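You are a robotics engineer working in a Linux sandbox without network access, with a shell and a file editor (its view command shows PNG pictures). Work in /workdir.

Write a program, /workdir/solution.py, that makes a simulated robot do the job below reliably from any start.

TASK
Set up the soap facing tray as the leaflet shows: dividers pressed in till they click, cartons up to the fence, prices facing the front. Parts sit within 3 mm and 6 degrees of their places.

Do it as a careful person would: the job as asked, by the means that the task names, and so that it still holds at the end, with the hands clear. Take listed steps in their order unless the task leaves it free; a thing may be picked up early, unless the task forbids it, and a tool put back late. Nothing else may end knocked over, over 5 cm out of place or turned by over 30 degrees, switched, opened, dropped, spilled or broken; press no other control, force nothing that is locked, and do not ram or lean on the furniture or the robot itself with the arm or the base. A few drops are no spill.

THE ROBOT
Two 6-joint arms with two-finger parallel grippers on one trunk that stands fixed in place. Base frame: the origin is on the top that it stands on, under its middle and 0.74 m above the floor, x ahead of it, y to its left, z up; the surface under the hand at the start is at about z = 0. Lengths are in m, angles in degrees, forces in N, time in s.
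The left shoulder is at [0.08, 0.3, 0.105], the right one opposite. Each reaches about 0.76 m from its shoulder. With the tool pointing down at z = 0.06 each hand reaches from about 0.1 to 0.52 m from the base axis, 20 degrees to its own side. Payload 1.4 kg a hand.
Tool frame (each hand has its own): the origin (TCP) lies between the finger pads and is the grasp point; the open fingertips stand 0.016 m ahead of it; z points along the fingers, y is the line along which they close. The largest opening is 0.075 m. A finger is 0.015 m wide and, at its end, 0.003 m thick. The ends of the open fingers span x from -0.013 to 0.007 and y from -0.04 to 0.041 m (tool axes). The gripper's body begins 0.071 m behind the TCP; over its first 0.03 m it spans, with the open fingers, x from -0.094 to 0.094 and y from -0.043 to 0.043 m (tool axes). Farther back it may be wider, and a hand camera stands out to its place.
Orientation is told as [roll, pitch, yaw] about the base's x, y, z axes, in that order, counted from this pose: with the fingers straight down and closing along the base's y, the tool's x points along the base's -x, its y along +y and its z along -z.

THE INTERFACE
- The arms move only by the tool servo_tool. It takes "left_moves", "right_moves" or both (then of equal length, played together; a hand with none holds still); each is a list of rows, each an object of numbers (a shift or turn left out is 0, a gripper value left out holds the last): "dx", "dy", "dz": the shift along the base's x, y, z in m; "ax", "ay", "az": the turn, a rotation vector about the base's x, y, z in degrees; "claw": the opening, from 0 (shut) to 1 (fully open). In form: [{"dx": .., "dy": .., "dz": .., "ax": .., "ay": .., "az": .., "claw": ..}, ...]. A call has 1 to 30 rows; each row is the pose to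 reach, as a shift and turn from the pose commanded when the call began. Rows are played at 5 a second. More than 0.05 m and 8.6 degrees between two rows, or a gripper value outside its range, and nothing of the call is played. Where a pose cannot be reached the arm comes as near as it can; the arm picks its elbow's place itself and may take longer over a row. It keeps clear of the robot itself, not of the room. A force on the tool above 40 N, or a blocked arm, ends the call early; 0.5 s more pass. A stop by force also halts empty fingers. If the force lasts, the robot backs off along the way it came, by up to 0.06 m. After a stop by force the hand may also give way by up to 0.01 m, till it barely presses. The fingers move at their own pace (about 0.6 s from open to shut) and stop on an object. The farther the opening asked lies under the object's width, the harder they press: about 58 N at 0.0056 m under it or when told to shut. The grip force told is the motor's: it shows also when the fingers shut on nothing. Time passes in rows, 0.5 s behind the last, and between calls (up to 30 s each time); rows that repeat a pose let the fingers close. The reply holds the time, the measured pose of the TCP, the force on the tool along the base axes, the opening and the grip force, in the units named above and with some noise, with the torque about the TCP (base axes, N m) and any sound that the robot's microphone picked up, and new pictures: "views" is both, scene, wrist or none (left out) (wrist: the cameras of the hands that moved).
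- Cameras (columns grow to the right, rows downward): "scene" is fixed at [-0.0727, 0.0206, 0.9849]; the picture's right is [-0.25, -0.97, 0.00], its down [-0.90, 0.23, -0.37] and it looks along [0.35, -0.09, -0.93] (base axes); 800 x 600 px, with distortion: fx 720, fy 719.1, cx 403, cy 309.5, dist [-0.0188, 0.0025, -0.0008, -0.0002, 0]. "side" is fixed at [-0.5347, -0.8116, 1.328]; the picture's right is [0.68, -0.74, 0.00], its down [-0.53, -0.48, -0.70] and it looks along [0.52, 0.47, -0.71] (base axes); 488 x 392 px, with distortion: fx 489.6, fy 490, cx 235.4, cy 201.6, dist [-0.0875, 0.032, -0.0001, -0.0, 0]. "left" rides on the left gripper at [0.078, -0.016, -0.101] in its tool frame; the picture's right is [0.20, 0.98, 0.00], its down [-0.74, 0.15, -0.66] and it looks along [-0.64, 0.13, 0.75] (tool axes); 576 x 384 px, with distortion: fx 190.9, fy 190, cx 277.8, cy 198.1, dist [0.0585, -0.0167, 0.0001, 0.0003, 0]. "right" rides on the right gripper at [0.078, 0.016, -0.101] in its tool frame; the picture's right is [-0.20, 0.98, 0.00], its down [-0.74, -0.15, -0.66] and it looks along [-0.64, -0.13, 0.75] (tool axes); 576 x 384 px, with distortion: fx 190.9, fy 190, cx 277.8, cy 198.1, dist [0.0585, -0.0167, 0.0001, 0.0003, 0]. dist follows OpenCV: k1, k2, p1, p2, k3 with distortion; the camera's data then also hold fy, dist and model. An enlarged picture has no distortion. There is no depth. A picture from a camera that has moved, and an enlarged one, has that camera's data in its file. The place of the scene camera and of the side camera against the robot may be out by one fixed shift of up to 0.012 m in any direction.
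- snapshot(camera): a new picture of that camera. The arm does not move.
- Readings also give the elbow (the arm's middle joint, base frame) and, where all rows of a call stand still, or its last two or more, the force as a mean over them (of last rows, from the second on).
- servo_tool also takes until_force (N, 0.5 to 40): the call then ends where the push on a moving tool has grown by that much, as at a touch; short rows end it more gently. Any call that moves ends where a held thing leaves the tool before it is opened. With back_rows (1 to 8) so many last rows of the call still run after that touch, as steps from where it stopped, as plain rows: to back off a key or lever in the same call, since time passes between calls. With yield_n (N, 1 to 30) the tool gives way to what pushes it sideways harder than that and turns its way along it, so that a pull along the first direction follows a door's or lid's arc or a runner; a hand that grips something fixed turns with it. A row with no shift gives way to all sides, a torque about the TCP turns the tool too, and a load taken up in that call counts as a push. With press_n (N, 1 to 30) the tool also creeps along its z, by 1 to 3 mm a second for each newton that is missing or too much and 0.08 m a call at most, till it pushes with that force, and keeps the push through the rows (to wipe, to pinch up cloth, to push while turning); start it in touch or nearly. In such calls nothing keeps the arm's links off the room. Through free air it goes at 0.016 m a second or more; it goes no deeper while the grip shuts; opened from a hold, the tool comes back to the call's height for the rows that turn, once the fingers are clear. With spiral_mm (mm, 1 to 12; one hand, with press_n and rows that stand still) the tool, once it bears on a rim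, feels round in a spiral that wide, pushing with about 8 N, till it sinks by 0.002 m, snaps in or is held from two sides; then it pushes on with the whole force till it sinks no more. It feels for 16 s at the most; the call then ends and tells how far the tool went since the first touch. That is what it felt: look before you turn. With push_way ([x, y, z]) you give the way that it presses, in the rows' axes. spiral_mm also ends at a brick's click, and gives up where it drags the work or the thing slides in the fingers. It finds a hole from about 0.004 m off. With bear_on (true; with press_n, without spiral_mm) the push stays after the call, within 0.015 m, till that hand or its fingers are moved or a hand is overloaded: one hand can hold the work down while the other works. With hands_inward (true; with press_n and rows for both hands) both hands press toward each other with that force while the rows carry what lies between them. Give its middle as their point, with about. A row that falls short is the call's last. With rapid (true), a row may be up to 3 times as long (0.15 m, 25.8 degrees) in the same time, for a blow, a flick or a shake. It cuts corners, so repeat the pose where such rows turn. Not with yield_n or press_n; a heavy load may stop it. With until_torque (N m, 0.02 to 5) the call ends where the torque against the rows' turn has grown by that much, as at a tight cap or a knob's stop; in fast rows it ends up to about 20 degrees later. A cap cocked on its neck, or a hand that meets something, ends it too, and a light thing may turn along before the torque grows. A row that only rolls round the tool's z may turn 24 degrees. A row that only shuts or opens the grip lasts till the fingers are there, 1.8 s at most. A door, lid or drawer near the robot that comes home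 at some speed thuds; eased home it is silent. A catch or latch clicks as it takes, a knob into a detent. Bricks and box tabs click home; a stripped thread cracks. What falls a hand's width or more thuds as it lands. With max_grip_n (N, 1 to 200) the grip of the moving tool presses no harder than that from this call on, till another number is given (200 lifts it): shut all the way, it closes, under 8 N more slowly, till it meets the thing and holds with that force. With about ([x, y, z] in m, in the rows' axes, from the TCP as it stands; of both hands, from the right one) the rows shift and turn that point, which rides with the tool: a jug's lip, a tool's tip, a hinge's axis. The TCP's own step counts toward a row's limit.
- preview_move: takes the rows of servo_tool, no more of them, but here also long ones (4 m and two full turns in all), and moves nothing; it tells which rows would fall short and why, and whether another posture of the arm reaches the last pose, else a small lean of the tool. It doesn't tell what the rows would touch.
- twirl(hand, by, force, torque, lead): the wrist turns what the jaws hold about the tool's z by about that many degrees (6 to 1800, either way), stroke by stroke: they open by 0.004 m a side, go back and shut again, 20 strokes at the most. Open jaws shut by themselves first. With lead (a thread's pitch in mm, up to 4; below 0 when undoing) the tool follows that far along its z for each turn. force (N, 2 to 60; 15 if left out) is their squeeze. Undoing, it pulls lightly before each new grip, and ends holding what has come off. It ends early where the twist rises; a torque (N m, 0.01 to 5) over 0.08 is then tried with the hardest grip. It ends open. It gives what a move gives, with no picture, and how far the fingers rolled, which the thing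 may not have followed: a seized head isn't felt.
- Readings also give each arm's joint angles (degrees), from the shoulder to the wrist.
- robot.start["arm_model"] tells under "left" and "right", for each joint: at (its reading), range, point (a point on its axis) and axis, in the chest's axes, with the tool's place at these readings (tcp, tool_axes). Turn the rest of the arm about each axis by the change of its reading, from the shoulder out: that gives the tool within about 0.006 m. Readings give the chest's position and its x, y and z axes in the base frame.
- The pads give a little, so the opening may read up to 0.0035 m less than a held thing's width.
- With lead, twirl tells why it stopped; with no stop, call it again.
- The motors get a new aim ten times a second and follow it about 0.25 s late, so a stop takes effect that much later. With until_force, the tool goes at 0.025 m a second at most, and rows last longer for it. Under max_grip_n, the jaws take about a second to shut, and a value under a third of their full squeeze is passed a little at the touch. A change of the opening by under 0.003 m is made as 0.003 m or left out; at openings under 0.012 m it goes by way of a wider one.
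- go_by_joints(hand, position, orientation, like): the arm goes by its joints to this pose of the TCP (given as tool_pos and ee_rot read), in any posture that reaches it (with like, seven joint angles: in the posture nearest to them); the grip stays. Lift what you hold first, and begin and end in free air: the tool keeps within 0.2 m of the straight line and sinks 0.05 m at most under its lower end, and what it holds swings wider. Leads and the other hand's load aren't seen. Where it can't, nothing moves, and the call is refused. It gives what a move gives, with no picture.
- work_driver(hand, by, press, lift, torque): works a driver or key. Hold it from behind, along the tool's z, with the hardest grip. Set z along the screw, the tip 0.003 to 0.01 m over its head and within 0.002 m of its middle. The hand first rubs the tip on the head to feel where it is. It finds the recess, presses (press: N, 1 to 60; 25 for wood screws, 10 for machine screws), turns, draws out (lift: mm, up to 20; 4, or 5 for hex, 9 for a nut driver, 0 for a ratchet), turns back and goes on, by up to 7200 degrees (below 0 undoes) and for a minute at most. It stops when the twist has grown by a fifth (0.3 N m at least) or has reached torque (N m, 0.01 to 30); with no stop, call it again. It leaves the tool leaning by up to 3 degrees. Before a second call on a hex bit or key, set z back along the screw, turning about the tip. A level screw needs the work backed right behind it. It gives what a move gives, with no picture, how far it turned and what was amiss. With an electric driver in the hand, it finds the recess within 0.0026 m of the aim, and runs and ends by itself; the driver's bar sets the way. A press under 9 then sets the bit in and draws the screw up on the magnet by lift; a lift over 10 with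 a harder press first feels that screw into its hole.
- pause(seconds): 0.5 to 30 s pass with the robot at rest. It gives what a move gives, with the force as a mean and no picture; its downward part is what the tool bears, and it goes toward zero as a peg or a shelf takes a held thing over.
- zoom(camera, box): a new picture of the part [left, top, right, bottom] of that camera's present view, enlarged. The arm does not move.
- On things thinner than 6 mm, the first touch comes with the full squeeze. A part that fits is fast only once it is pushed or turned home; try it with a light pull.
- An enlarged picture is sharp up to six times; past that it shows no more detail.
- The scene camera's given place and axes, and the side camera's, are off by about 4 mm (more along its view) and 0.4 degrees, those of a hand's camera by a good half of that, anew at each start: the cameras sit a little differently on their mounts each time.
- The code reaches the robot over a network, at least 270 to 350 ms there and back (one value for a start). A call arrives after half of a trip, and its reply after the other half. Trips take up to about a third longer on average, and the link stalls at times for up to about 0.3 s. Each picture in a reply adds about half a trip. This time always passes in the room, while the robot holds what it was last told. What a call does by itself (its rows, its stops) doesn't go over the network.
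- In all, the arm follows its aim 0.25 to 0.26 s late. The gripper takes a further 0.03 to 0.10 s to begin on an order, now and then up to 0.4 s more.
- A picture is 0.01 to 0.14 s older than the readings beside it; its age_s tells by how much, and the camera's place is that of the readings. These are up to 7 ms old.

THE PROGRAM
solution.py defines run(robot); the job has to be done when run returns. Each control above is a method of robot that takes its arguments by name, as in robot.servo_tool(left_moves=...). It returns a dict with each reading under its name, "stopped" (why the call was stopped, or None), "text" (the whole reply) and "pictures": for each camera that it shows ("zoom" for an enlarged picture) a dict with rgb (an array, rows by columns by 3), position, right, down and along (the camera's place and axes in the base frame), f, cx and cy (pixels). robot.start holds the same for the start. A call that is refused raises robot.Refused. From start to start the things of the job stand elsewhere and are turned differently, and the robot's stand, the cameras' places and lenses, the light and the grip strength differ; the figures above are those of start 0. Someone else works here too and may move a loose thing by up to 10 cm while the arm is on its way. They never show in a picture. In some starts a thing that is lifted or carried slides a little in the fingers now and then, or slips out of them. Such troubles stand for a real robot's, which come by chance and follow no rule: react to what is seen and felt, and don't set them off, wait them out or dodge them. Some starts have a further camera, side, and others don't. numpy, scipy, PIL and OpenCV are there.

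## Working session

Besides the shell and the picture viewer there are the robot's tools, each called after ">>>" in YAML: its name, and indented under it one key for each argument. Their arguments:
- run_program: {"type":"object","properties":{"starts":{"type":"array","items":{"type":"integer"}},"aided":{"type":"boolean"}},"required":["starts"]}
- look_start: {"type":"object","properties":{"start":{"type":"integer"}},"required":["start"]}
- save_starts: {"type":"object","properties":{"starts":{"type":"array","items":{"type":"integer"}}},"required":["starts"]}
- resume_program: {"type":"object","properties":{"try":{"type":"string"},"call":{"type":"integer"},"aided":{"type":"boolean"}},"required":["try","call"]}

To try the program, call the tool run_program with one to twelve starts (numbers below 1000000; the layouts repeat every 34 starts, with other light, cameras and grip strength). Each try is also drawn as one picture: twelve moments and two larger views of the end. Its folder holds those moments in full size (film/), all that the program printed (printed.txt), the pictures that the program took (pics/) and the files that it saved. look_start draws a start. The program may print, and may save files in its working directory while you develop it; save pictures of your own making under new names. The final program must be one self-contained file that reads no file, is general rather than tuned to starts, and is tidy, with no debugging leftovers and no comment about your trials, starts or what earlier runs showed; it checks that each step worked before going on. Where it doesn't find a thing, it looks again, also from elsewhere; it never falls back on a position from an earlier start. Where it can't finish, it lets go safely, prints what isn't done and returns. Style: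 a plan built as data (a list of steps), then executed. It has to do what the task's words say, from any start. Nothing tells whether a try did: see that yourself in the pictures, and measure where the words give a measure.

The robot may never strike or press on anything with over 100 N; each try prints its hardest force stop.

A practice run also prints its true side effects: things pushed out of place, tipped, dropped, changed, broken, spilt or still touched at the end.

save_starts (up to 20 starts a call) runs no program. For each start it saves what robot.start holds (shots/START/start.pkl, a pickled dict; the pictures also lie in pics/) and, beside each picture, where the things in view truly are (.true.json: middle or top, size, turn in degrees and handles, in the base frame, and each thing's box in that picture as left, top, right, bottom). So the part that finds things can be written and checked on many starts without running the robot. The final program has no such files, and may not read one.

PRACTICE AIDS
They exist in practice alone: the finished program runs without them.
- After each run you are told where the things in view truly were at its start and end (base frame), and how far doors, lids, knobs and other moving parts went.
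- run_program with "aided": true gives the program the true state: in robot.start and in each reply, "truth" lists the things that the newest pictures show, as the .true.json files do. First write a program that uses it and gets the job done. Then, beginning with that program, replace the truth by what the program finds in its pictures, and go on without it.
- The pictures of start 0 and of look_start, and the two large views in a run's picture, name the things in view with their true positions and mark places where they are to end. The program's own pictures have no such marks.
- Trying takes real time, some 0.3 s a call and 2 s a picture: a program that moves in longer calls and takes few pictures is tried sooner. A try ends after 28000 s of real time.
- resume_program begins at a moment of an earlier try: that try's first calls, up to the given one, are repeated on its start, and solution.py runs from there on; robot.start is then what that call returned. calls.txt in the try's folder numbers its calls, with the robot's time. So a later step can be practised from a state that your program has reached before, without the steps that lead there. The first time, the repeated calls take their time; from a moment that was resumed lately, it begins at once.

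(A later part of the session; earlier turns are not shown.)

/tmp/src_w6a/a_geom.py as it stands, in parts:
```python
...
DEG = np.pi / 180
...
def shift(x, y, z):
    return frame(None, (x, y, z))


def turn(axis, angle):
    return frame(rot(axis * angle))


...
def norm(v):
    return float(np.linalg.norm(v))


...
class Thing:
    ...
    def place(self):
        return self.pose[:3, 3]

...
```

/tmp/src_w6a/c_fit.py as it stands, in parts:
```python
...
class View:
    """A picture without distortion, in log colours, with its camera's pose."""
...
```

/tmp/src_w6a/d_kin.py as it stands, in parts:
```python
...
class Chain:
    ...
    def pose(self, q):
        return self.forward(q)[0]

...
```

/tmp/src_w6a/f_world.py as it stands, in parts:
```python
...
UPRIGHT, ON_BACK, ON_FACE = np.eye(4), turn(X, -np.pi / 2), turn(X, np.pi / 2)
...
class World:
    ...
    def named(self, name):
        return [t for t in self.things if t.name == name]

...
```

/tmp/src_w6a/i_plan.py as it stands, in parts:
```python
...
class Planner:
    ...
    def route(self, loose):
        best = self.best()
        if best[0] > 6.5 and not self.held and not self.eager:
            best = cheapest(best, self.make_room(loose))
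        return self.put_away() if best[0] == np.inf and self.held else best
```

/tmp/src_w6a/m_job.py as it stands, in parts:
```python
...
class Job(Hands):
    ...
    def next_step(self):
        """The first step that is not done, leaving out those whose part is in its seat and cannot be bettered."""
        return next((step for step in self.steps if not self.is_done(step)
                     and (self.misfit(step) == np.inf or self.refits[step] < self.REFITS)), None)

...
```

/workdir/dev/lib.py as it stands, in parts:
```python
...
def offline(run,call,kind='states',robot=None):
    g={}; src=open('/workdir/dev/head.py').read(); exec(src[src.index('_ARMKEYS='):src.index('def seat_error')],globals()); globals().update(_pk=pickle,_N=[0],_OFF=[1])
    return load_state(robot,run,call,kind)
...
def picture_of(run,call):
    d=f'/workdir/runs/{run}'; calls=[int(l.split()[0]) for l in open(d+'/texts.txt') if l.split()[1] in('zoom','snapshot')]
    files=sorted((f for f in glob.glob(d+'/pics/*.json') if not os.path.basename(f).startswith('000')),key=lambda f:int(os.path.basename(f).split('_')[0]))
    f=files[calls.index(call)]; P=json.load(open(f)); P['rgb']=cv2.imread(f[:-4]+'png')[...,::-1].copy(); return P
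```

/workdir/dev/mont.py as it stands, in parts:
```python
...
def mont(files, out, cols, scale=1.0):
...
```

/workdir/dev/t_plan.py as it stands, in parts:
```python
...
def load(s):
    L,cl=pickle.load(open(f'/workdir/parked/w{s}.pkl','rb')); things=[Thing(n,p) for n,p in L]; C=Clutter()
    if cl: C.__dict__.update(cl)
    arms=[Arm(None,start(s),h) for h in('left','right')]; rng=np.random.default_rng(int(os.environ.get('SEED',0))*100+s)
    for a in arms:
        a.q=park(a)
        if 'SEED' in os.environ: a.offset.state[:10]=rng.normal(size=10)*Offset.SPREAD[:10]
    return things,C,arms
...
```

```bash
cd /workdir/dev && export OMP_NUM_THREADS=1 && grep -A12 -i "ticket" ../runs/018_start7/printed.txt | head -20; cat > t_dbg.py <<'E'
from fake import *
run='018_start7'; J=offline(run,495,robot=Replay)
t=min(J.world.named('yellow ticket'),key=lambda t:norm(t.place[:2]-(0.165,-0.175)))
print(t.pose)
T=pickle.load(open(sorted(glob.glob(f'/workdir/runs/{run}/cases/*.truth'),key=lambda f:int(os.path.basename(f)[:-6]))[-1],'rb'))
print([x for x in T if 'ticket' in x['name']])
t.pose=shift(0.145,-0.265,t.pose[2,3])@turn(Z,116*DEG)@ON_BACK
step=J.next_step(); print(step)
t0=time.time()
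try: J.route(step)
except Trouble as e: print(e)
print(round(time.time()-t0),'s')
E
python t_dbg.py x; ls ../runs/018_start7/film | head -20; grep -n -E "^(49[5-9]|50[0-3]) " ../runs/018_start7/texts.txt | cut -c1-420
```

```text
At the yellow ticket: the left camera does not show the yellow ticket as expected.
At the yellow ticket: the yellow ticket does not lie as it seemed to.
At the yellow ticket: the right arm was stopped: stopped in row 7 (right hand): the held thing left the tool; the commanded pose is now the measured one.
The yellow ticket has slipped out of the right hand.
At the yellow ticket: no hand can bring the yellow ticket to its place.
At the yellow ticket: the yellow ticket does not lie as it seemed to.
At the yellow ticket: the yellow ticket does not lie as it seemed to.
At the yellow ticket: the yellow ticket does not lie as it seemed to.
At the yellow ticket: the yellow ticket does not lie as it seemed to.
At the yellow ticket: no hand can bring the yellow ticket to its place.
At the yellow ticket: the yellow ticket does not lie as it seemed to.
At the yellow ticket: the yellow ticket does not lie as it seemed to.
At the yellow ticket: no hand can bring the yellow ticket to its place.
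Giving up: the yellow ticket cannot be brought to its place.
Not done: the yellow ticket at (70, -49.4, 40) mm on the tray.
Not done: the pink carton at (-70, -28, 50) mm on the tray.
Not done: the green carton at (0, -28, 50) mm on the tray.
Not done: the yellow carton at (70, -28, 50) mm on the tray.
Not done: the pink carton at (-70, 3.4, 50) mm on the tray.
Not done: the green carton at (0, 3.4, 50) mm on the tray.
[[-0.97  0.   -0.22  0.17]
 [ 0.22  0.   -0.97 -0.17]
 [-0.   -1.   -0.    0.01]
 [ 0.    0.    0.    1.  ]]
[{'name': 'pink price ticket', 'centre': [0.413, -0.278, 0.04], 'size': [0.048, 0.01, 0.031], 'yaw': 83.0, 'tilt': 0, 'foot_top_z': [0.024, 0.055]}, {'name': 'green price ticket', 'centre': [0.421, -0.21, 0.04], 'size': [0.048, 0.01, 0.031], 'yaw': 83.0, 'tilt': 0, 'foot_top_z': [0.024, 0.055]}, {'name': 'yellow price ticket', 'centre': [0.145, -0.265, 0.005], 'size': [0.048, 0.01, 0.031], 'yaw': 116.0, 'tilt': 90, 'foot_top_z': [0.0, 0.01]}]
('yellow ticket', (70, -49.4, 40))
route 7.9 pink carton [ 0.16 -0.35  0.04] [('right', [[1.0, 0.0, 0.0], [0.0, 0.17, -0.98], [0.0, -0.0, 0.03]])] [ 0.34 -0.39  0.04]  
2 s
00_0s.png
01_80s.png
02_135s.png
03_263s.png
04_464s.png
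05_572s.png
06_746s.png
07_879s.png
08_1082s.png
09_1325s.png
10_1401s.png
11_1456s.png
495:495 zoom {'camera': 'scene', 'box': [323, 170, 552, 341]} 3.49 times; it has an f, cx and cy of its own
496:496 servo_tool {'left_moves': 30} time_s: 1008.6 | left_tool_pos: [0.431, 0.0625, 0.1916] | left_ee_rot: [3.2, -32.0, -49.0] | left_contact_force: [-8.6, 6.1, -6.6] | left_torque: [-0.06, -0.07, 0.07] | left_gripper_width: 0.0662 | left_grip_force: 0.1 | left_joint angles: [31.9, 19.1, 0.0, 69.9, 59.3, 84.2, -14.5] | left_elbow: [0.15, 0.244, 0.3541] | right_tool_pos: [-0.0061, -0.5413, 0.2487] | right_ee_rot: [0
497:497 servo_tool {'left_moves': 15} time_s: 1012.6 | left_tool_pos: [0.1492, -0.1898, 0.1485] | left_ee_rot: [4.8, -32.7, -102.3] | left_contact_force: [-1.1, 5.8, -1.3] | left_torque: [0.06, 0.0, 0.05] | left_gripper_width: 0.0662 | left_grip_force: 0.0 | left_joint angles: [78.7, 31.1, 0.0, 62.7, 54.0, 82.1, -19.9] | left_elbow: [0.09, 0.147, 0.3311] | right_tool_pos: [-0.0062, -0.5412, 0.2486] | right_ee_rot: [0
498:498 zoom {'camera': 'left', 'box': [153, 0, 415, 175]} 2.25 times; it has an f, cx and cy of its own
499:499 servo_tool {'left_moves': 6} time_s: 1015.4 | left_tool_pos: [0.1439, -0.1939, 0.0658] | left_ee_rot: [1.8, -27.1, -101.0] | left_contact_force: [-1.9, 8.8, -0.3] | left_torque: [-0.08, 0.07, -0.02] | left_gripper_width: 0.0662 | left_grip_force: 0.0 | left_joint angles: [79.4, 37.5, 0.0, 69.5, 47.0, 82.0, -19.3] | left_elbow: [0.0928, 0.1229, 0.3151] | right_tool_pos: [-0.0062, -0.5412, 0.2485] | right_ee_ro
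500:500 zoom {'camera': 'left', 'box': [158, 59, 420, 234]} 2.23 times; it has an f, cx and cy of its own
501:501 zoom {'camera': 'left', 'box': [83, 11, 494, 285]} 1.44 times; it has an f, cx and cy of its own
502:502 servo_tool {'left_moves': 9} time_s: 1019.3 | left_tool_pos: [0.1506, -0.1778, 0.102] | left_ee_rot: [1.5, -26.4, -100.6] | left_contact_force: [-0.7, 1.3, -1.7] | left_torque: [-0.06, -0.07, 0.06] | left_gripper_width: 0.0662 | left_grip_force: 0.1 | left_joint angles: [78.2, 34.5, 0.0, 65.9, 54.4, 81.6, -20.2] | left_elbow: [0.0949, 0.134, 0.3228] | right_tool_pos: [-0.0063, -0.5411, 0.2484] | right_ee_rot:
503:503 servo_tool {'left_moves': 5} time_s: 1021.2 | left_tool_pos: [0.1502, -0.1736, 0.1366] | left_ee_rot: [1.2, -26.0, -100.5] | left_contact_force: [-2.6, 5.9, -3.0] | left_torque: [-0.07, -0.02, 0.05] | left_gripper_width: 0.0662 | left_grip_force: 0.0 | left_joint angles: [78.1, 35.2, 0.0, 56.8, 63.4, 81.6, -20.2] | left_elbow: [0.095, 0.132, 0.3208] | right_tool_pos: [-0.0063, -0.5411, 0.2484] | right_ee_rot:
```

```bash
cd /workdir && cat src/c_fit.py | sed -n 1,339p
```

```text
# ---------------------------------------------------------------- pictures

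class View:
    """A picture without distortion, in log colours, with its camera's pose."""

    def __init__(self, picture):
        rgb = picture["rgb"]
        self.f, self.c = float(picture["f"]), np.array([picture["cx"], picture["cy"]], float)
        if "dist" in picture:
            lens = np.array([[self.f, 0, self.c[0]], [0, picture["fy"], self.c[1]], [0, 0, 1]])
            plain = np.array([[self.f, 0, self.c[0]], [0, self.f, self.c[1]], [0, 0, 1]])
            maps = cv2.initUndistortRectifyMap(lens, np.array(picture["dist"], float), None, plain,
                                               rgb.shape[1::-1], cv2.CV_32FC1)
            rgb = cv2.remap(rgb, *maps, cv2.INTER_CUBIC, borderMode=cv2.BORDER_REPLICATE)
        self.rgb = rgb
        self.size = np.array(rgb.shape[1::-1])
        self.soft = cv2.GaussianBlur(rgb.astype(np.float32), (0, 0), 0.7)
        axes = np.array([picture["right"], picture["down"], picture["along"]], float).T
        u, _, vt = np.linalg.svd(axes)
        self.given = frame(u @ vt, picture["position"])
        self.pose = self.given

    def from_above(self):
        """What the camera would show of this view if it looked straight down."""
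        above = View({"rgb": np.zeros((720, 720, 3), np.uint8), "f": 170, "cx": 360, "cy": 360,
                      "right": -Y, "down": -X, "along": -Z, "position": self.pose[:3, 3]})
        uv, ahead = self.project(self.pose[:3, 3] + above.rays(np.indices((720, 720))[::-1].transpose(1, 2, 0)))
        above.soft = np.maximum(self.colours(uv), 1) * (self.inside(uv) & (ahead > 0))[..., None]
        above.rgb = above.soft.astype(np.uint8)
        return above

    def project(self, P):
        C = (np.asarray(P) - self.pose[:3, 3]) @ self.pose[:3, :3]
        return self.f * C[..., :2] / np.maximum(C[..., 2:], 1e-3) + self.c, C[..., 2]

    def rays(self, uv):
        xy = (uv - self.c) / self.f
        return np.concatenate([xy, np.ones_like(xy[..., :1])], -1) @ self.pose[:3, :3].T

    def at_height(self, uv, z):
        d = self.rays(np.asarray(uv, float))
        return self.pose[:3, 3] + d * (z - self.pose[2, 3]) / d[..., 2:]

    def inside(self, uv, margin=2):
        return ((uv > margin) & (uv < self.size - 1 - margin)).all(-1)

    def colours(self, uv):
        flat = uv.reshape(-1, 2).astype(np.float32)
        flat = np.resize(flat, (len(flat) // 1024 + 1, 1024, 2))
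        out = cv2.remap(self.soft, flat, None, cv2.INTER_LINEAR, borderMode=cv2.BORDER_REPLICATE)
        return out.reshape(-1, 3)[:uv.size // 2].reshape(uv.shape[:-1] + (3,))


class Camera:
    """Takes pictures and enlarged parts of them. `locate` tells the camera's true pose, given a picture or none."""

    def __init__(self, call, name, picture, locate):
        self.call, self.name, self.locate = call, name, locate
        self.whole, self.bend, self.kept = View(picture), picture["dist"][:2] if "dist" in picture else (0, 0), []

    def view(self, picture):
        view = View(picture)
        view.pose = self.locate(view)
        return view

    def shot(self):
        self.kept = []
        return self.view(self.call("snapshot", camera=self.name)["pictures"][self.name])

    def close_up(self, points, most=3.5, anew=False):
        """An enlarged picture that shows the points, as far as the camera does. Earlier ones serve until the next shot."""
        whole = self.whole
        whole.pose = self.locate(None)
        uv, ahead = whole.project(points)
        r2 = np.minimum((((uv - whole.c) / whole.f) ** 2).sum(1, keepdims=True), 3)
        uv = np.clip(whole.c + (uv - whole.c) * (1 + self.bend[0] * r2 + self.bend[1] * r2 ** 2), 0, whole.size - 1)
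        lo, hi = uv.min(0), uv.max(0)
        size = np.rint(whole.size * np.clip(((hi - lo + 30) / whole.size).max(), 1 / most, 1))
        self.kept = [] if anew else self.kept
        for corner, span, view in self.kept:
            if span[0] < 1.3 * size[0] and (corner <= np.maximum(lo - 10, 0)).all() and (corner + span >= np.minimum(hi + 10, whole.size)).all():
                view.pose = whole.pose
                return view
        corner = np.clip(np.rint((lo + hi - size) / 2), 0, whole.size - size)
        reply = self.call("zoom", camera=self.name, box=[int(v) for v in (*corner, *(corner + size))])
        self.kept.append((corner, size, self.view(reply["pictures"]["zoom"])))
        return self.kept[-1][2]


def cast(view, things, uv):
    """For each pixel: the depth, the thing's number, the paint and the normal of what is seen there."""
    eye, d = view.pose[:3, 3], view.rays(uv)
    depth = np.where(d[:, 2] < -1e-6, -eye[2] / np.minimum(d[:, 2], -1e-6), 9.0)
    owner, paint = np.full(len(uv), -1), np.zeros(len(uv), int)
    normal = np.tile(Z, (len(uv), 1))
    order = np.argsort(uv[:, 0])
    us, vs = uv[order, 0], uv[order, 1]
    for k, thing in enumerate(things):
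        R = thing.pose[:3, :3]
        local_eye = (eye - thing.pose[:3, 3]) @ R
        spots, ahead = view.project(apply(thing.pose, thing.shape.corners))
        first = 0
        for s in thing.shape.solids:
            part = slice(first, first + len(s.corners))
            first = part.stop
            if ahead[part].max() < 0.005:
                continue
            lo, hi = spots[part].min(0), spots[part].max(0)
            a, b = np.searchsorted(us, (lo[0], hi[0]))
            idx = order[a:b][(vs[a:b] >= lo[1]) & (vs[a:b] <= hi[1])]
            if not len(idx):
                continue
            normals = s.planes[:, :3] @ R.T
            rate = d[idx] @ normals.T
            t = -(s.planes[:, :3] @ local_eye + s.planes[:, 3]) / np.where(np.abs(rate) < 1e-9, 1e-9, rate)
            enter = np.where(rate < 0, t, -9.0)
            near, far = enter.max(1), np.where(rate >= 0, t, 9.0).min(1)
            hit = (near < far) & (near > 0) & (near < depth[idx])
            idx = idx[hit]
            depth[idx], owner[idx], paint[idx] = near[hit], k, PAINT_NUMBER[s.paint]
            normal[idx] = normals[enter[hit].argmax(1)]
    return depth, owner, paint, normal


def expected_tone(paint, normal):
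    level = np.clip(normal[:, 2:], 0, 1)
    return PAINT_TONE[paint, 0] * level + PAINT_TONE[paint, 1] * (1 - level)


class Edges:
    """The points on the things' edges that should show in a view, and the colour step across each.

    In a hand's shadow, the step at a fold may go either way."""

    def __init__(self, view, things, chosen, pitch=4.0):
        P, W, who, line = [np.zeros((0, 3))], [np.zeros((0, 3))], [np.zeros(0, int)], [np.zeros(0, int)]
        for k, thing in enumerate(things):
            if thing in chosen:
                P.append(apply(thing.pose, thing.shape.points))
                W.append(thing.shape.ways @ thing.pose[:3, :3].T)
                who.append(np.full(len(P[-1]), k))
                line.append(thing.shape.lines + 10000 * k)
        P, W, who, line = np.vstack(P), np.vstack(W), np.concatenate(who), np.concatenate(line)
        uv, z = view.project(P)
        along = view.project(P + 1.5 * MM * W)[0] - uv
        length = np.linalg.norm(along, axis=1)
        keep = view.inside(uv, 3) & (z > 0.02) & (np.arange(len(P)) * 0.618034 % 1 < length / pitch)
        P, uv, z, who, line, along = P[keep], uv[keep], z[keep], who[keep], line[keep], unit(along[keep])
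        n = along[:, ::-1] * (1, -1)
        both = [v.reshape((2, len(P)) + v.shape[1:]) for v in cast(view, things, np.vstack([uv + 0.4 * n, uv - 0.4 * n]))]
        depth, owner, paint, normal = both
        near = np.abs(depth - z) < 4 * z / view.f
        step = expected_tone(paint[0], normal[0]) - expected_tone(paint[1], normal[1])
        same = paint[0] == paint[1]
        shaded = ~same & (normal[..., 2] < 0.7).any(0)
        step[shaded, 0] /= 1 + 2 * np.linalg.norm(step[shaded, 1:], axis=1)
        keep = ((owner == who) & near).any(0) & (depth > z - 6 * z / view.f).all(0)
        keep &= (np.linalg.norm(step, axis=1) > 0.14) & (paint != PAINT_NUMBER["unknown"]).all(0)
        self.view, self.P, self.uv, self.z, self.n, self.who = view, P[keep], uv[keep], z[keep], n[keep], who[keep]
        self.size = np.linalg.norm(step[keep], axis=1)
        self.step = unit(step[keep]).astype(np.float32)
        self.trust = np.where(same[keep], 0.5, 1.0)
        self.either = same[keep] & np.any([np.linalg.norm(self.P - t.place, axis=1) < 0.06 for t in things if t.name == "hand"], 0)
        self.first = np.diff(line[keep], prepend=-1) > 0

    def pull(self):
        """How many pixels each point moves across its edge, per metre that it moves in space."""
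        v = self.view
        g = np.c_[self.n * v.f, -(self.n * (self.uv - v.c)).sum(1)] / self.z[:, None]
        return g @ v.pose[:3, :3].T

    def profile(self, reach):
        """How well the picture shows the expected step at each whole pixel across the edge. Highlights are paler."""
        offsets = np.arange(-reach - 1, reach + 2)
        spots = self.uv[:, None] + offsets[:, None] * self.n[:, None]
        along = self.n[:, None, ::-1] * (1.2, -1.2)
        rgb = (self.view.colours(spots) + self.view.colours(spots + along) + self.view.colours(spots - along)) / 3
        t = tone(rgb)
        change = t[:, 2:] - t[:, :-2]
        vivid = np.clip((252 - np.maximum(rgb[:, 2:], rgb[:, :-2]).max(2, keepdims=True)) / 35, 0.3, 1)
        match = (change * unit(self.step[:, None] * vivid ** np.float32((0, 1, 1)))).sum(2)
        match = np.maximum(match, -match * self.either[:, None])
        match *= (match / np.maximum(np.linalg.norm(change, axis=2), 1e-6)) ** 2
        match *= self.view.inside(spots[:, 1:-1], 1)
        return match, np.linalg.norm(rgb[:, 2:] - rgb[:, :-2], axis=2)


class Freedom:
    """Lets things or views move together: the spreads (or covariance) of three shifts and three turns in a frame."""

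    def __init__(self, members, where, spread):
        self.members, self.where = list(members), where
        spread = np.asarray(spread, float)
        self.spread = np.linalg.cholesky(spread + 1e-13 * np.eye(6)) if spread.ndim == 2 else np.diag(spread + 1e-7)
        self.value = np.zeros(6)

    @property
    def change(self):
        return self.spread @ self.value

    def motion(self):
        return self.where @ frame(rot(self.change[3:]), self.change[:3]) @ inv(self.where)

    def columns(self, edges, things):
        sign = np.array([t in self.members for t in things], float)[edges.who] - (edges.view in self.members)
        g, R = edges.pull() * sign[:, None], self.where[:3, :3]
        return np.c_[g @ R, cross(edges.P - apply(self.where, self.change[:3]), g) @ R] @ self.spread


class Fit:
    """Moves the freedoms (inner ones first) until the chosen things' edges lie on those in the views."""

    def __init__(self, views, things, chosen, freedoms, tries=0, pitch=4.0, reach=None):
        self.views, self.things, self.chosen, self.freedoms = views, things, chosen, freedoms
        self.before = {member: member.pose for f in freedoms for member in f.members}
        self.rng = np.random.default_rng(0)
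        self.found, self.count, self.score, self.cover = {}, {}, 0.0, np.eye(6 * len(freedoms))
        if not self.expect(pitch * 1.5):
            return
        reach = reach or int(np.clip(2.6 * np.percentile(np.linalg.norm(self.J, axis=1), 85) + 1, 4, 45))
        self.measure(reach)
        self.settle(self.search(tries, reach))
        for last, r in enumerate((min(reach, 5), 3)):
            if not self.expect(pitch):
                return
            self.measure(r)
            self.settle(self.value, widths=(1.2, 0.8) if last else (2.0, 1.3, 1.0))
        self.judge()

    @property
    def value(self):
        return np.concatenate([f.value for f in self.freedoms])

    def expect(self, pitch):
        """Lists the edge points that should show; tells whether there are enough."""
        self.edges = [e for e in (Edges(v, self.things, self.chosen, pitch) for v in self.views) if len(e.P)]
        if sum(len(e.P) for e in self.edges) < 8:
            return False
        self.J = np.vstack([np.hstack([f.columns(e, self.things) for f in self.freedoms]) for e in self.edges])
        return True

    def measure(self, reach):
        """Finds the likeliest steps within so many pixels of each edge point."""
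        profiles = [e.profile(reach + 1) for e in self.edges]
        match, slope = (np.vstack(v) for v in zip(*profiles))
        self.trust = np.concatenate([e.trust for e in self.edges])
        self.who = np.concatenate([e.who for e in self.edges])
        self.firsts = np.flatnonzero(np.concatenate([e.first for e in self.edges]))
        self.firmness = np.concatenate([1 / (0.3 ** 2 + (0.15 * MM * e.view.f / e.z[e.first]) ** 2) for e in self.edges])
        size = np.concatenate([e.size for e in self.edges])
        mid = match[:, 1:-1]
        peak = (mid >= match[:, :-2]) & (mid > match[:, 2:])
        strength = mid / np.minimum(0.04 + 0.12 * size, 0.2)[:, None]
        self.weight = np.where(peak, strength ** 3 / (1 + strength ** 3), 0) * (0.5 + 0.5 * mid / (mid.max(1, keepdims=True) + 1e-6))
        slope = np.where((slope[:, 1:-1] > slope[:, :-2] * 0.7) & (slope[:, 1:-1] > slope[:, 2:] * 0.7), 1, 0)[..., None] * np.stack(
            [slope[:, :-2], slope[:, 1:-1], slope[:, 2:]], -1)
        bend = np.maximum(2 * slope[..., 1] - slope[..., 0] - slope[..., 2], 1e-6)
        self.spot = np.arange(-reach, reach + 1) + np.clip(0.5 * (slope[..., 2] - slope[..., 0]) / bend, -0.9, 0.9)
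        best = np.argsort(-self.weight, axis=1)[:, :max(3, reach // 3)]
        self.peaks = np.take_along_axis(self.spot, best, 1), np.take_along_axis(self.weight, best, 1)

    def improve(self, value, start, width):
        """One step towards the edges that lie within about `width` pixels; gives the new value and its score.

        The points of one edge share an error, so a long edge counts for little more than a short one."""
        spot, weight = self.peaks
        off = spot - (self.J @ (value - start))[:, None]
        near = weight * np.exp(-0.5 * (off / width) ** 2)
        total = near.sum(1)
        gain = self.trust * total / (total + 0.15) / (1.2 * width) ** 2
        rows = np.c_[self.J, (near * off).sum(1) / (total + 1e-9)]
        sums = np.add.reduceat(rows * gain[:, None], self.firsts)
        normal = rows.T @ (rows * gain[:, None]) - sums.T @ (sums / (self.firmness + np.add.reduceat(gain, self.firsts))[:, None])
        self.cover = normal[:-1, :-1] + np.eye(len(value))
        step = np.linalg.solve(self.cover, normal[:-1, -1] - value)
        self.near = near.max(1)
        return value + step, float(self.trust @ self.near) - 1.0 * float(value @ value)

    def search(self, tries, reach):
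        """Starts from several places within the spreads, and keeps the one that ends best."""
        start = self.value
        seeds = [start]
        if tries:
            draws = self.rng.normal(size=(60 * tries, len(start)))
            rows = self.rng.permutation(len(self.J))[:300]
            blur = max(1.5, reach / 7)
            spot, weight = (v[rows] for v in self.peaks)
            grid = np.arange(-reach, reach + 1)
            table = (weight[..., None] * np.exp(-0.5 * ((spot[..., None] - grid) / blur) ** 2)).max(1)
            table = np.pad(table * self.trust[rows, None], ((0, 0), (1, 1)))
            cells = np.clip(np.rint(draws @ self.J[rows].T).astype(int) + reach + 1, 0, 2 * reach + 2)
            seeds += list(start + draws[np.argsort(-table[np.arange(len(rows)), cells].sum(1))[:tries]])
        results = []
        for k, value in enumerate(seeds):
            width = reach / 2.5 if k == 0 else max(2.5, reach / 5)
            while width > 1.3:
                value, score = self.improve(value, start, width)
                width *= 0.8
            for _ in range(2):
                value, score = self.improve(value, start, 1.3)
            results.append((score, k, value))
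        if tries:
            value = start
            for width in (2.0, 1.6, 1.3, 1.3):
                value, score = self.improve(value, start, width)
            results.append((score, -1, value))
        return max(results, key=lambda r: r[0])[2]

    def settle(self, value, widths=(1.3,)):
        start = self.value
        for width in widths:
            for _ in range(2):
                value, self.score = self.improve(value, start, width)
        self.undo()
        for k, f in enumerate(self.freedoms):
            f.value = value[6 * k:6 * k + 6]
            for member in f.members:
                member.pose = f.motion() @ member.pose

    def undo(self):
        for member, pose in self.before.items():
            member.pose = pose

    def judge(self):
        for k in set(self.who):
            mine = self.who == k
            self.count[self.things[k]] = int(mine.sum())
            self.found[self.things[k]] = float(np.average(self.near[mine] > 0.2, weights=self.trust[mine]))

    def share(self, *things):
        """The share of the things' expected edge points that were found."""
        count = sum(self.count.get(t, 0) for t in things)
        return sum(self.found[t] * self.count[t] for t in things if t in self.count) / count if count >= 12 else 0.0

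    def doubt(self, freedom):
        """The covariance that is left of a freedom's shifts and turns."""
        k = 6 * self.freedoms.index(freedom)
        return freedom.spread @ np.linalg.inv(self.cover)[k:k + 6, k:k + 6] @ freedom.spread.T
```

```bash
cd /workdir && awk -F']' '{n=substr($1,2)+0; if(n>=502 && n<=620) print}' runs/018_start7/trace.txt | grep -v seated | cut -c1-260 | head -40; grep -E "snapshot" runs/018_start7/texts.txt | awk '$1>500{print $1,$4}' | tr '\n' ' '; ls runs/018_start7/states | sort -n | tr '\n' ' '
```

```text
[508]    inspect yellow ticket 0.0 [   -0.     -0.1 -3140.7] 
[508]    inspect yellow ticket 0.0 [    0.     -0.3 -3141.5] 
[508] FORGET yellow ticket
[508] astray yellow (550, 317) 0.25 [] []
[508] astray yellow (156, 100) 0.21 [] []
[508] astray yellow (197, 98) 0.21 [] []
[508] ===== ('yellow ticket', (70, -49.4, 40)) 2 1121
[510] yellow [('ticket', 0.5), ('ticket', 0.44), ('ticket', 0.38), ('ticket', 0.37)]
[511]     [('ticket', 0.34, 0.33), ('ticket', 0.36, 0.2)]
[512]    flips yellow ticket [0.07 0.09 0.13 0.06]
[513]    flips yellow ticket [0.09 0.1  0.1  0.08]
[513]    flips yellow ticket [0.15 0.23 0.25 0.16]
[513]    flips yellow ticket [0.1  0.11 0.15 0.06]
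[513]    flips yellow ticket [0.16 0.24 0.2  0.13]
[513]    flips yellow ticket [0.07 0.09 0.09 0.06]
[513]    flips yellow ticket [0.13 0.12 0.09 0.06]
[513]    flips yellow ticket [0.11 0.13 0.13 0.09]
[513] astray yellow (433, 175) 0.94 [1717, 1711, 1711, 1705] [(0.25, 'ticket', [526.0, 256.0, 26.0], [-0.9, 0.5, 0.1]), (0.23, 'ticket', [522.0, 257.0, 30.0], [0.9, 0.4, 0.2]), (0.15, 'ticket', [521.0, 244.0, 25.0], [-0.7, 0.6, 0.4])]
[514]    flips yellow ticket [0.24 0.09 0.11 0.19]
[514]    flips yellow ticket [0.12 0.13 0.18 0.1 ]
[514]    flips yellow ticket [0.22 0.09 0.09 0.31]
[514]    flips yellow ticket [0.11 0.07 0.06 0.09]
[514]    flips yellow ticket [0.22 0.13 0.14 0.17]
[514]    flips yellow ticket [0.27 0.12 0.1  0.23]
[514]    flips yellow ticket [0.26 0.18 0.13 0.22]
[514]    flips yellow ticket [0.16 0.08 0.06 0.14]
[514] astray yellow (260, 183) 0.93 [1712, 1705, 1704, 1682] [(0.31, 'ticket', [507.0, 489.0, 26.0], [-0.8, 0.6, -0.0]), (0.26, 'ticket', [510.0, 495.0, 28.0], [0.4, 0.3, 0.9]), (0.25, 'ticket', [515.0, 502.0, 22.0], [-0.1, 0.5, 0.9])]
[515]    flips yellow ticket [0.13 0.23 0.23 0.1 ]
[515]    flips yellow ticket [0.18 0.14 0.14 0.15]
[515]    flips yellow ticket [0.17 0.07 0.08 0.16]
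[515]    flips yellow ticket [0.09 0.23 0.19 0.11]
[515]    flips yellow ticket [0.14 0.14 0.18 0.18]
[515]    flips yellow ticket [0.11 0.11 0.14 0.1 ]
[515]    flips yellow ticket [0.19 0.13 0.13 0.19]
[515]    flips yellow ticket [0.15 0.13 0.18 0.11]
[515] astray yellow (214, 198) 0.86 [1158, 1149, 1143, 1141] [(0.23, 'ticket', [493.0, 574.0, 27.0], [-0.8, 0.3, -0.6]), (0.23, 'ticket', [497.0, 578.0, 22.0], [-0.8, 0.6, -0.1]), (0.18, 'ticket', [502.0, 571.0, 18.0], [0.1, 0.7, 0.7])]
[518] yellow [('ticket', 0.19)]
[518]     []
[518] astray yellow (414, 312) 0.27 [] []
[519]    flips yellow ticket [0.52 0.56 0.59 0.61]
506 'scene'} 510 'left'} 518 'right'} 522 'right'} 533 'scene'} 551 'scene'} 554 'left'} 562 'right'} 565 'scene'} 569 'left'} 577 'right'} 581 'right'} 585 'scene'} 589 'left'} 596 'right'} 600 'right'} 605 'scene'} 609 'left'} 616 'right'} 620 'right'} 630 'scene'} 634 'left'} 641 'right'} 645 'right'} 651 'scene'} 655 'left'} 663 'right'} 666 'scene'} 670 'left'} 677 'right'} 681 'right'} 687 'scene'} 692 'right'} 698 'scene'} 702 'left'} 709 'right'} 712 'scene'} start.pkl 33.pkl 64.pkl 93.pkl 127.pkl 158.pkl 211.pkl 244.pkl 260.pkl 289.pkl 320.pkl 350.pkl 375.pkl 398.pkl 449.pkl 495.pkl 508.pkl 534.pkl 552.pkl 567.pkl 587.pkl 607.pkl 632.pkl 653.pkl 668.pkl 689.pkl 700.pkl 714.pkl 
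```

```bash
cd /workdir && awk -F']' '{n=substr($1,2)+0; if(n>=518 && n<=720) print}' runs/018_start7/trace.txt | grep -vE 'seated|flips' | cut -c1-200 | head -60 | grep -E "astray yellow.*\(0\.[5-9]|=====|TROUBLE|route|look|made|inspect"; cd dev; cat > t_dbg.py <<'E'
from fake import *
run='018_start7'
ims=[]
for c in (518,522): 
    v=View(picture_of(run,c)); ims.append(cv2.resize(v.rgb[...,::-1],None,fx=1.4,fy=1.4))
for c in (519,520,523,524):
    try: v=View(picture_of(run,c)); ims.append(cv2.resize(v.rgb[...,::-1],None,fx=1.4,fy=1.4))
    except Exception as e: pass
mont(ims,'/workdir/v/a.png',2,1)
E
python t_dbg.py
```

```text
[519] astray yellow (400, 122) 0.22 [329, 315, 312, 304] [(0.61, 'ticket', [580.0, -381.0, 21.0], [0.2, -0.2, 1.0]), (0.59, 'ticket', [594.0, -382.0, 11.0], [-0.1, -1.0, -0.2]), (0.53, 'ticket', [585.
[519] route 1.4 yellow ticket [ 0.581 -0.381  0.021] [('right', [[1.0, 0.0, 0.0], [0.0, -0.17, -0.98], [0.0, 0.0, 0.02]])] last  
[521] look r FAILED tic:0.00/137 hand [ 0.2  0.1  0.6 -0.  -0.1  0. ] part [-1.6 -0.4 -1.4 -0.2 -1.3  0.5] 
[527] astray yellow (362, 257) 0.36 [398, 364, 361, 326] [(0.79, 'ticket', [513.0, -380.0, 74.0], [0.0, 1.0, -0.0]), (0.77, 'ticket', [510.0, -382.0, 78.0], [0.1, 1.0, -0.1]), (0.54, 'ticket', [557.0,
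[527] TROUBLE the yellow ticket does not lie as it seemed to
[534] ===== ('yellow ticket', (70, -49.4, 40)) 3 1182
[534] route 3.2 yellow ticket [ 0.512 -0.381  0.076] [('right', [[-1.0, -0.0, -0.0], [0.0, -0.98, -0.17], [0.0, 0.01, 0.0]]), ('left', [[-0.0, -1.0, -0.0], [-0.64, 0.0, -0.77], [0.01, 0.0, 0.02]])] la
[536] look r OK car:0.89/196 tic:0.85/78 hand [-2.1 -0.6  0.1  0.2  0.4 -0.2] part [-2.   0.  -5.5  1.1  5.1 -0.8] 
[537] look r OK car:0.90/154 tic:0.74/85 hand [-0.5 -0.1  1.1 -0.  -0.  -0. ] part [-0.4 -0.  -2.9  1.4 -1.5  1. ] 
[537] made out True [-3.1 -0.3 -4.4 37.9 66.6  1.8]
[539] look r OK car:0.92/154 tic:0.75/90 hand [ 0.2  0.1 -0.9 -0.   0.1  0. ] part [-0.  -0.1  0.   0.5 -0.1  0.3] 
[545] TROUBLE the right arm was stopped: stopped in row 7 (right hand): the held thing left the tool; the commanded pose is now the measured one
[552] ===== ('yellow ticket', (70, -49.4, 40)) 4 1215
[563] astray yellow (385, 135) 0.23 [303, 296, 295, 293] [(0.63, 'ticket', [578.0, -381.0, 21.0], [0.2, -0.0, 1.0]), (0.56, 'ticket', [580.0, -381.0, 21.0], [0.2, 0.2, -1.0]), (0.55, 'ticket', [595.0,
[563] TROUBLE no hand can bring the yellow ticket to its place
[567]    inspect yellow ticket 0.0 [ -0.3  -0.  -32.6] 
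[567]    inspect yellow ticket 0.0 [ -0.4   0.  -29.8] 
[567] ===== ('yellow ticket', (70, -49.4, 40)) 5 1259
[578] astray yellow (386, 133) 0.22 [308, 297, 292, 292] [(0.6, 'ticket', [581.0, -380.0, 18.0], [0.3, 0.0, 1.0]), (0.57, 'ticket', [581.0, -381.0, 20.0], [-0.2, -0.2, -1.0]), (0.55, 'ticket', [589.0,
[578] route 4.2 yellow ticket [ 0.579 -0.38   0.019] [('right', [[1.0, 0.0, 0.0], [0.0, -0.5, -0.87], [0.0, 0.01, 0.02]])] last  EAGER
[580] look r FAILED tic:0.00/135 hand [-0.  -0.1 -0.1 -0.   0.  -0. ] part [ 0.3  0.5  0.6  0.1  1.4 -0.2] 
[583] TROUBLE the yellow ticket does not lie as it seemed to
```

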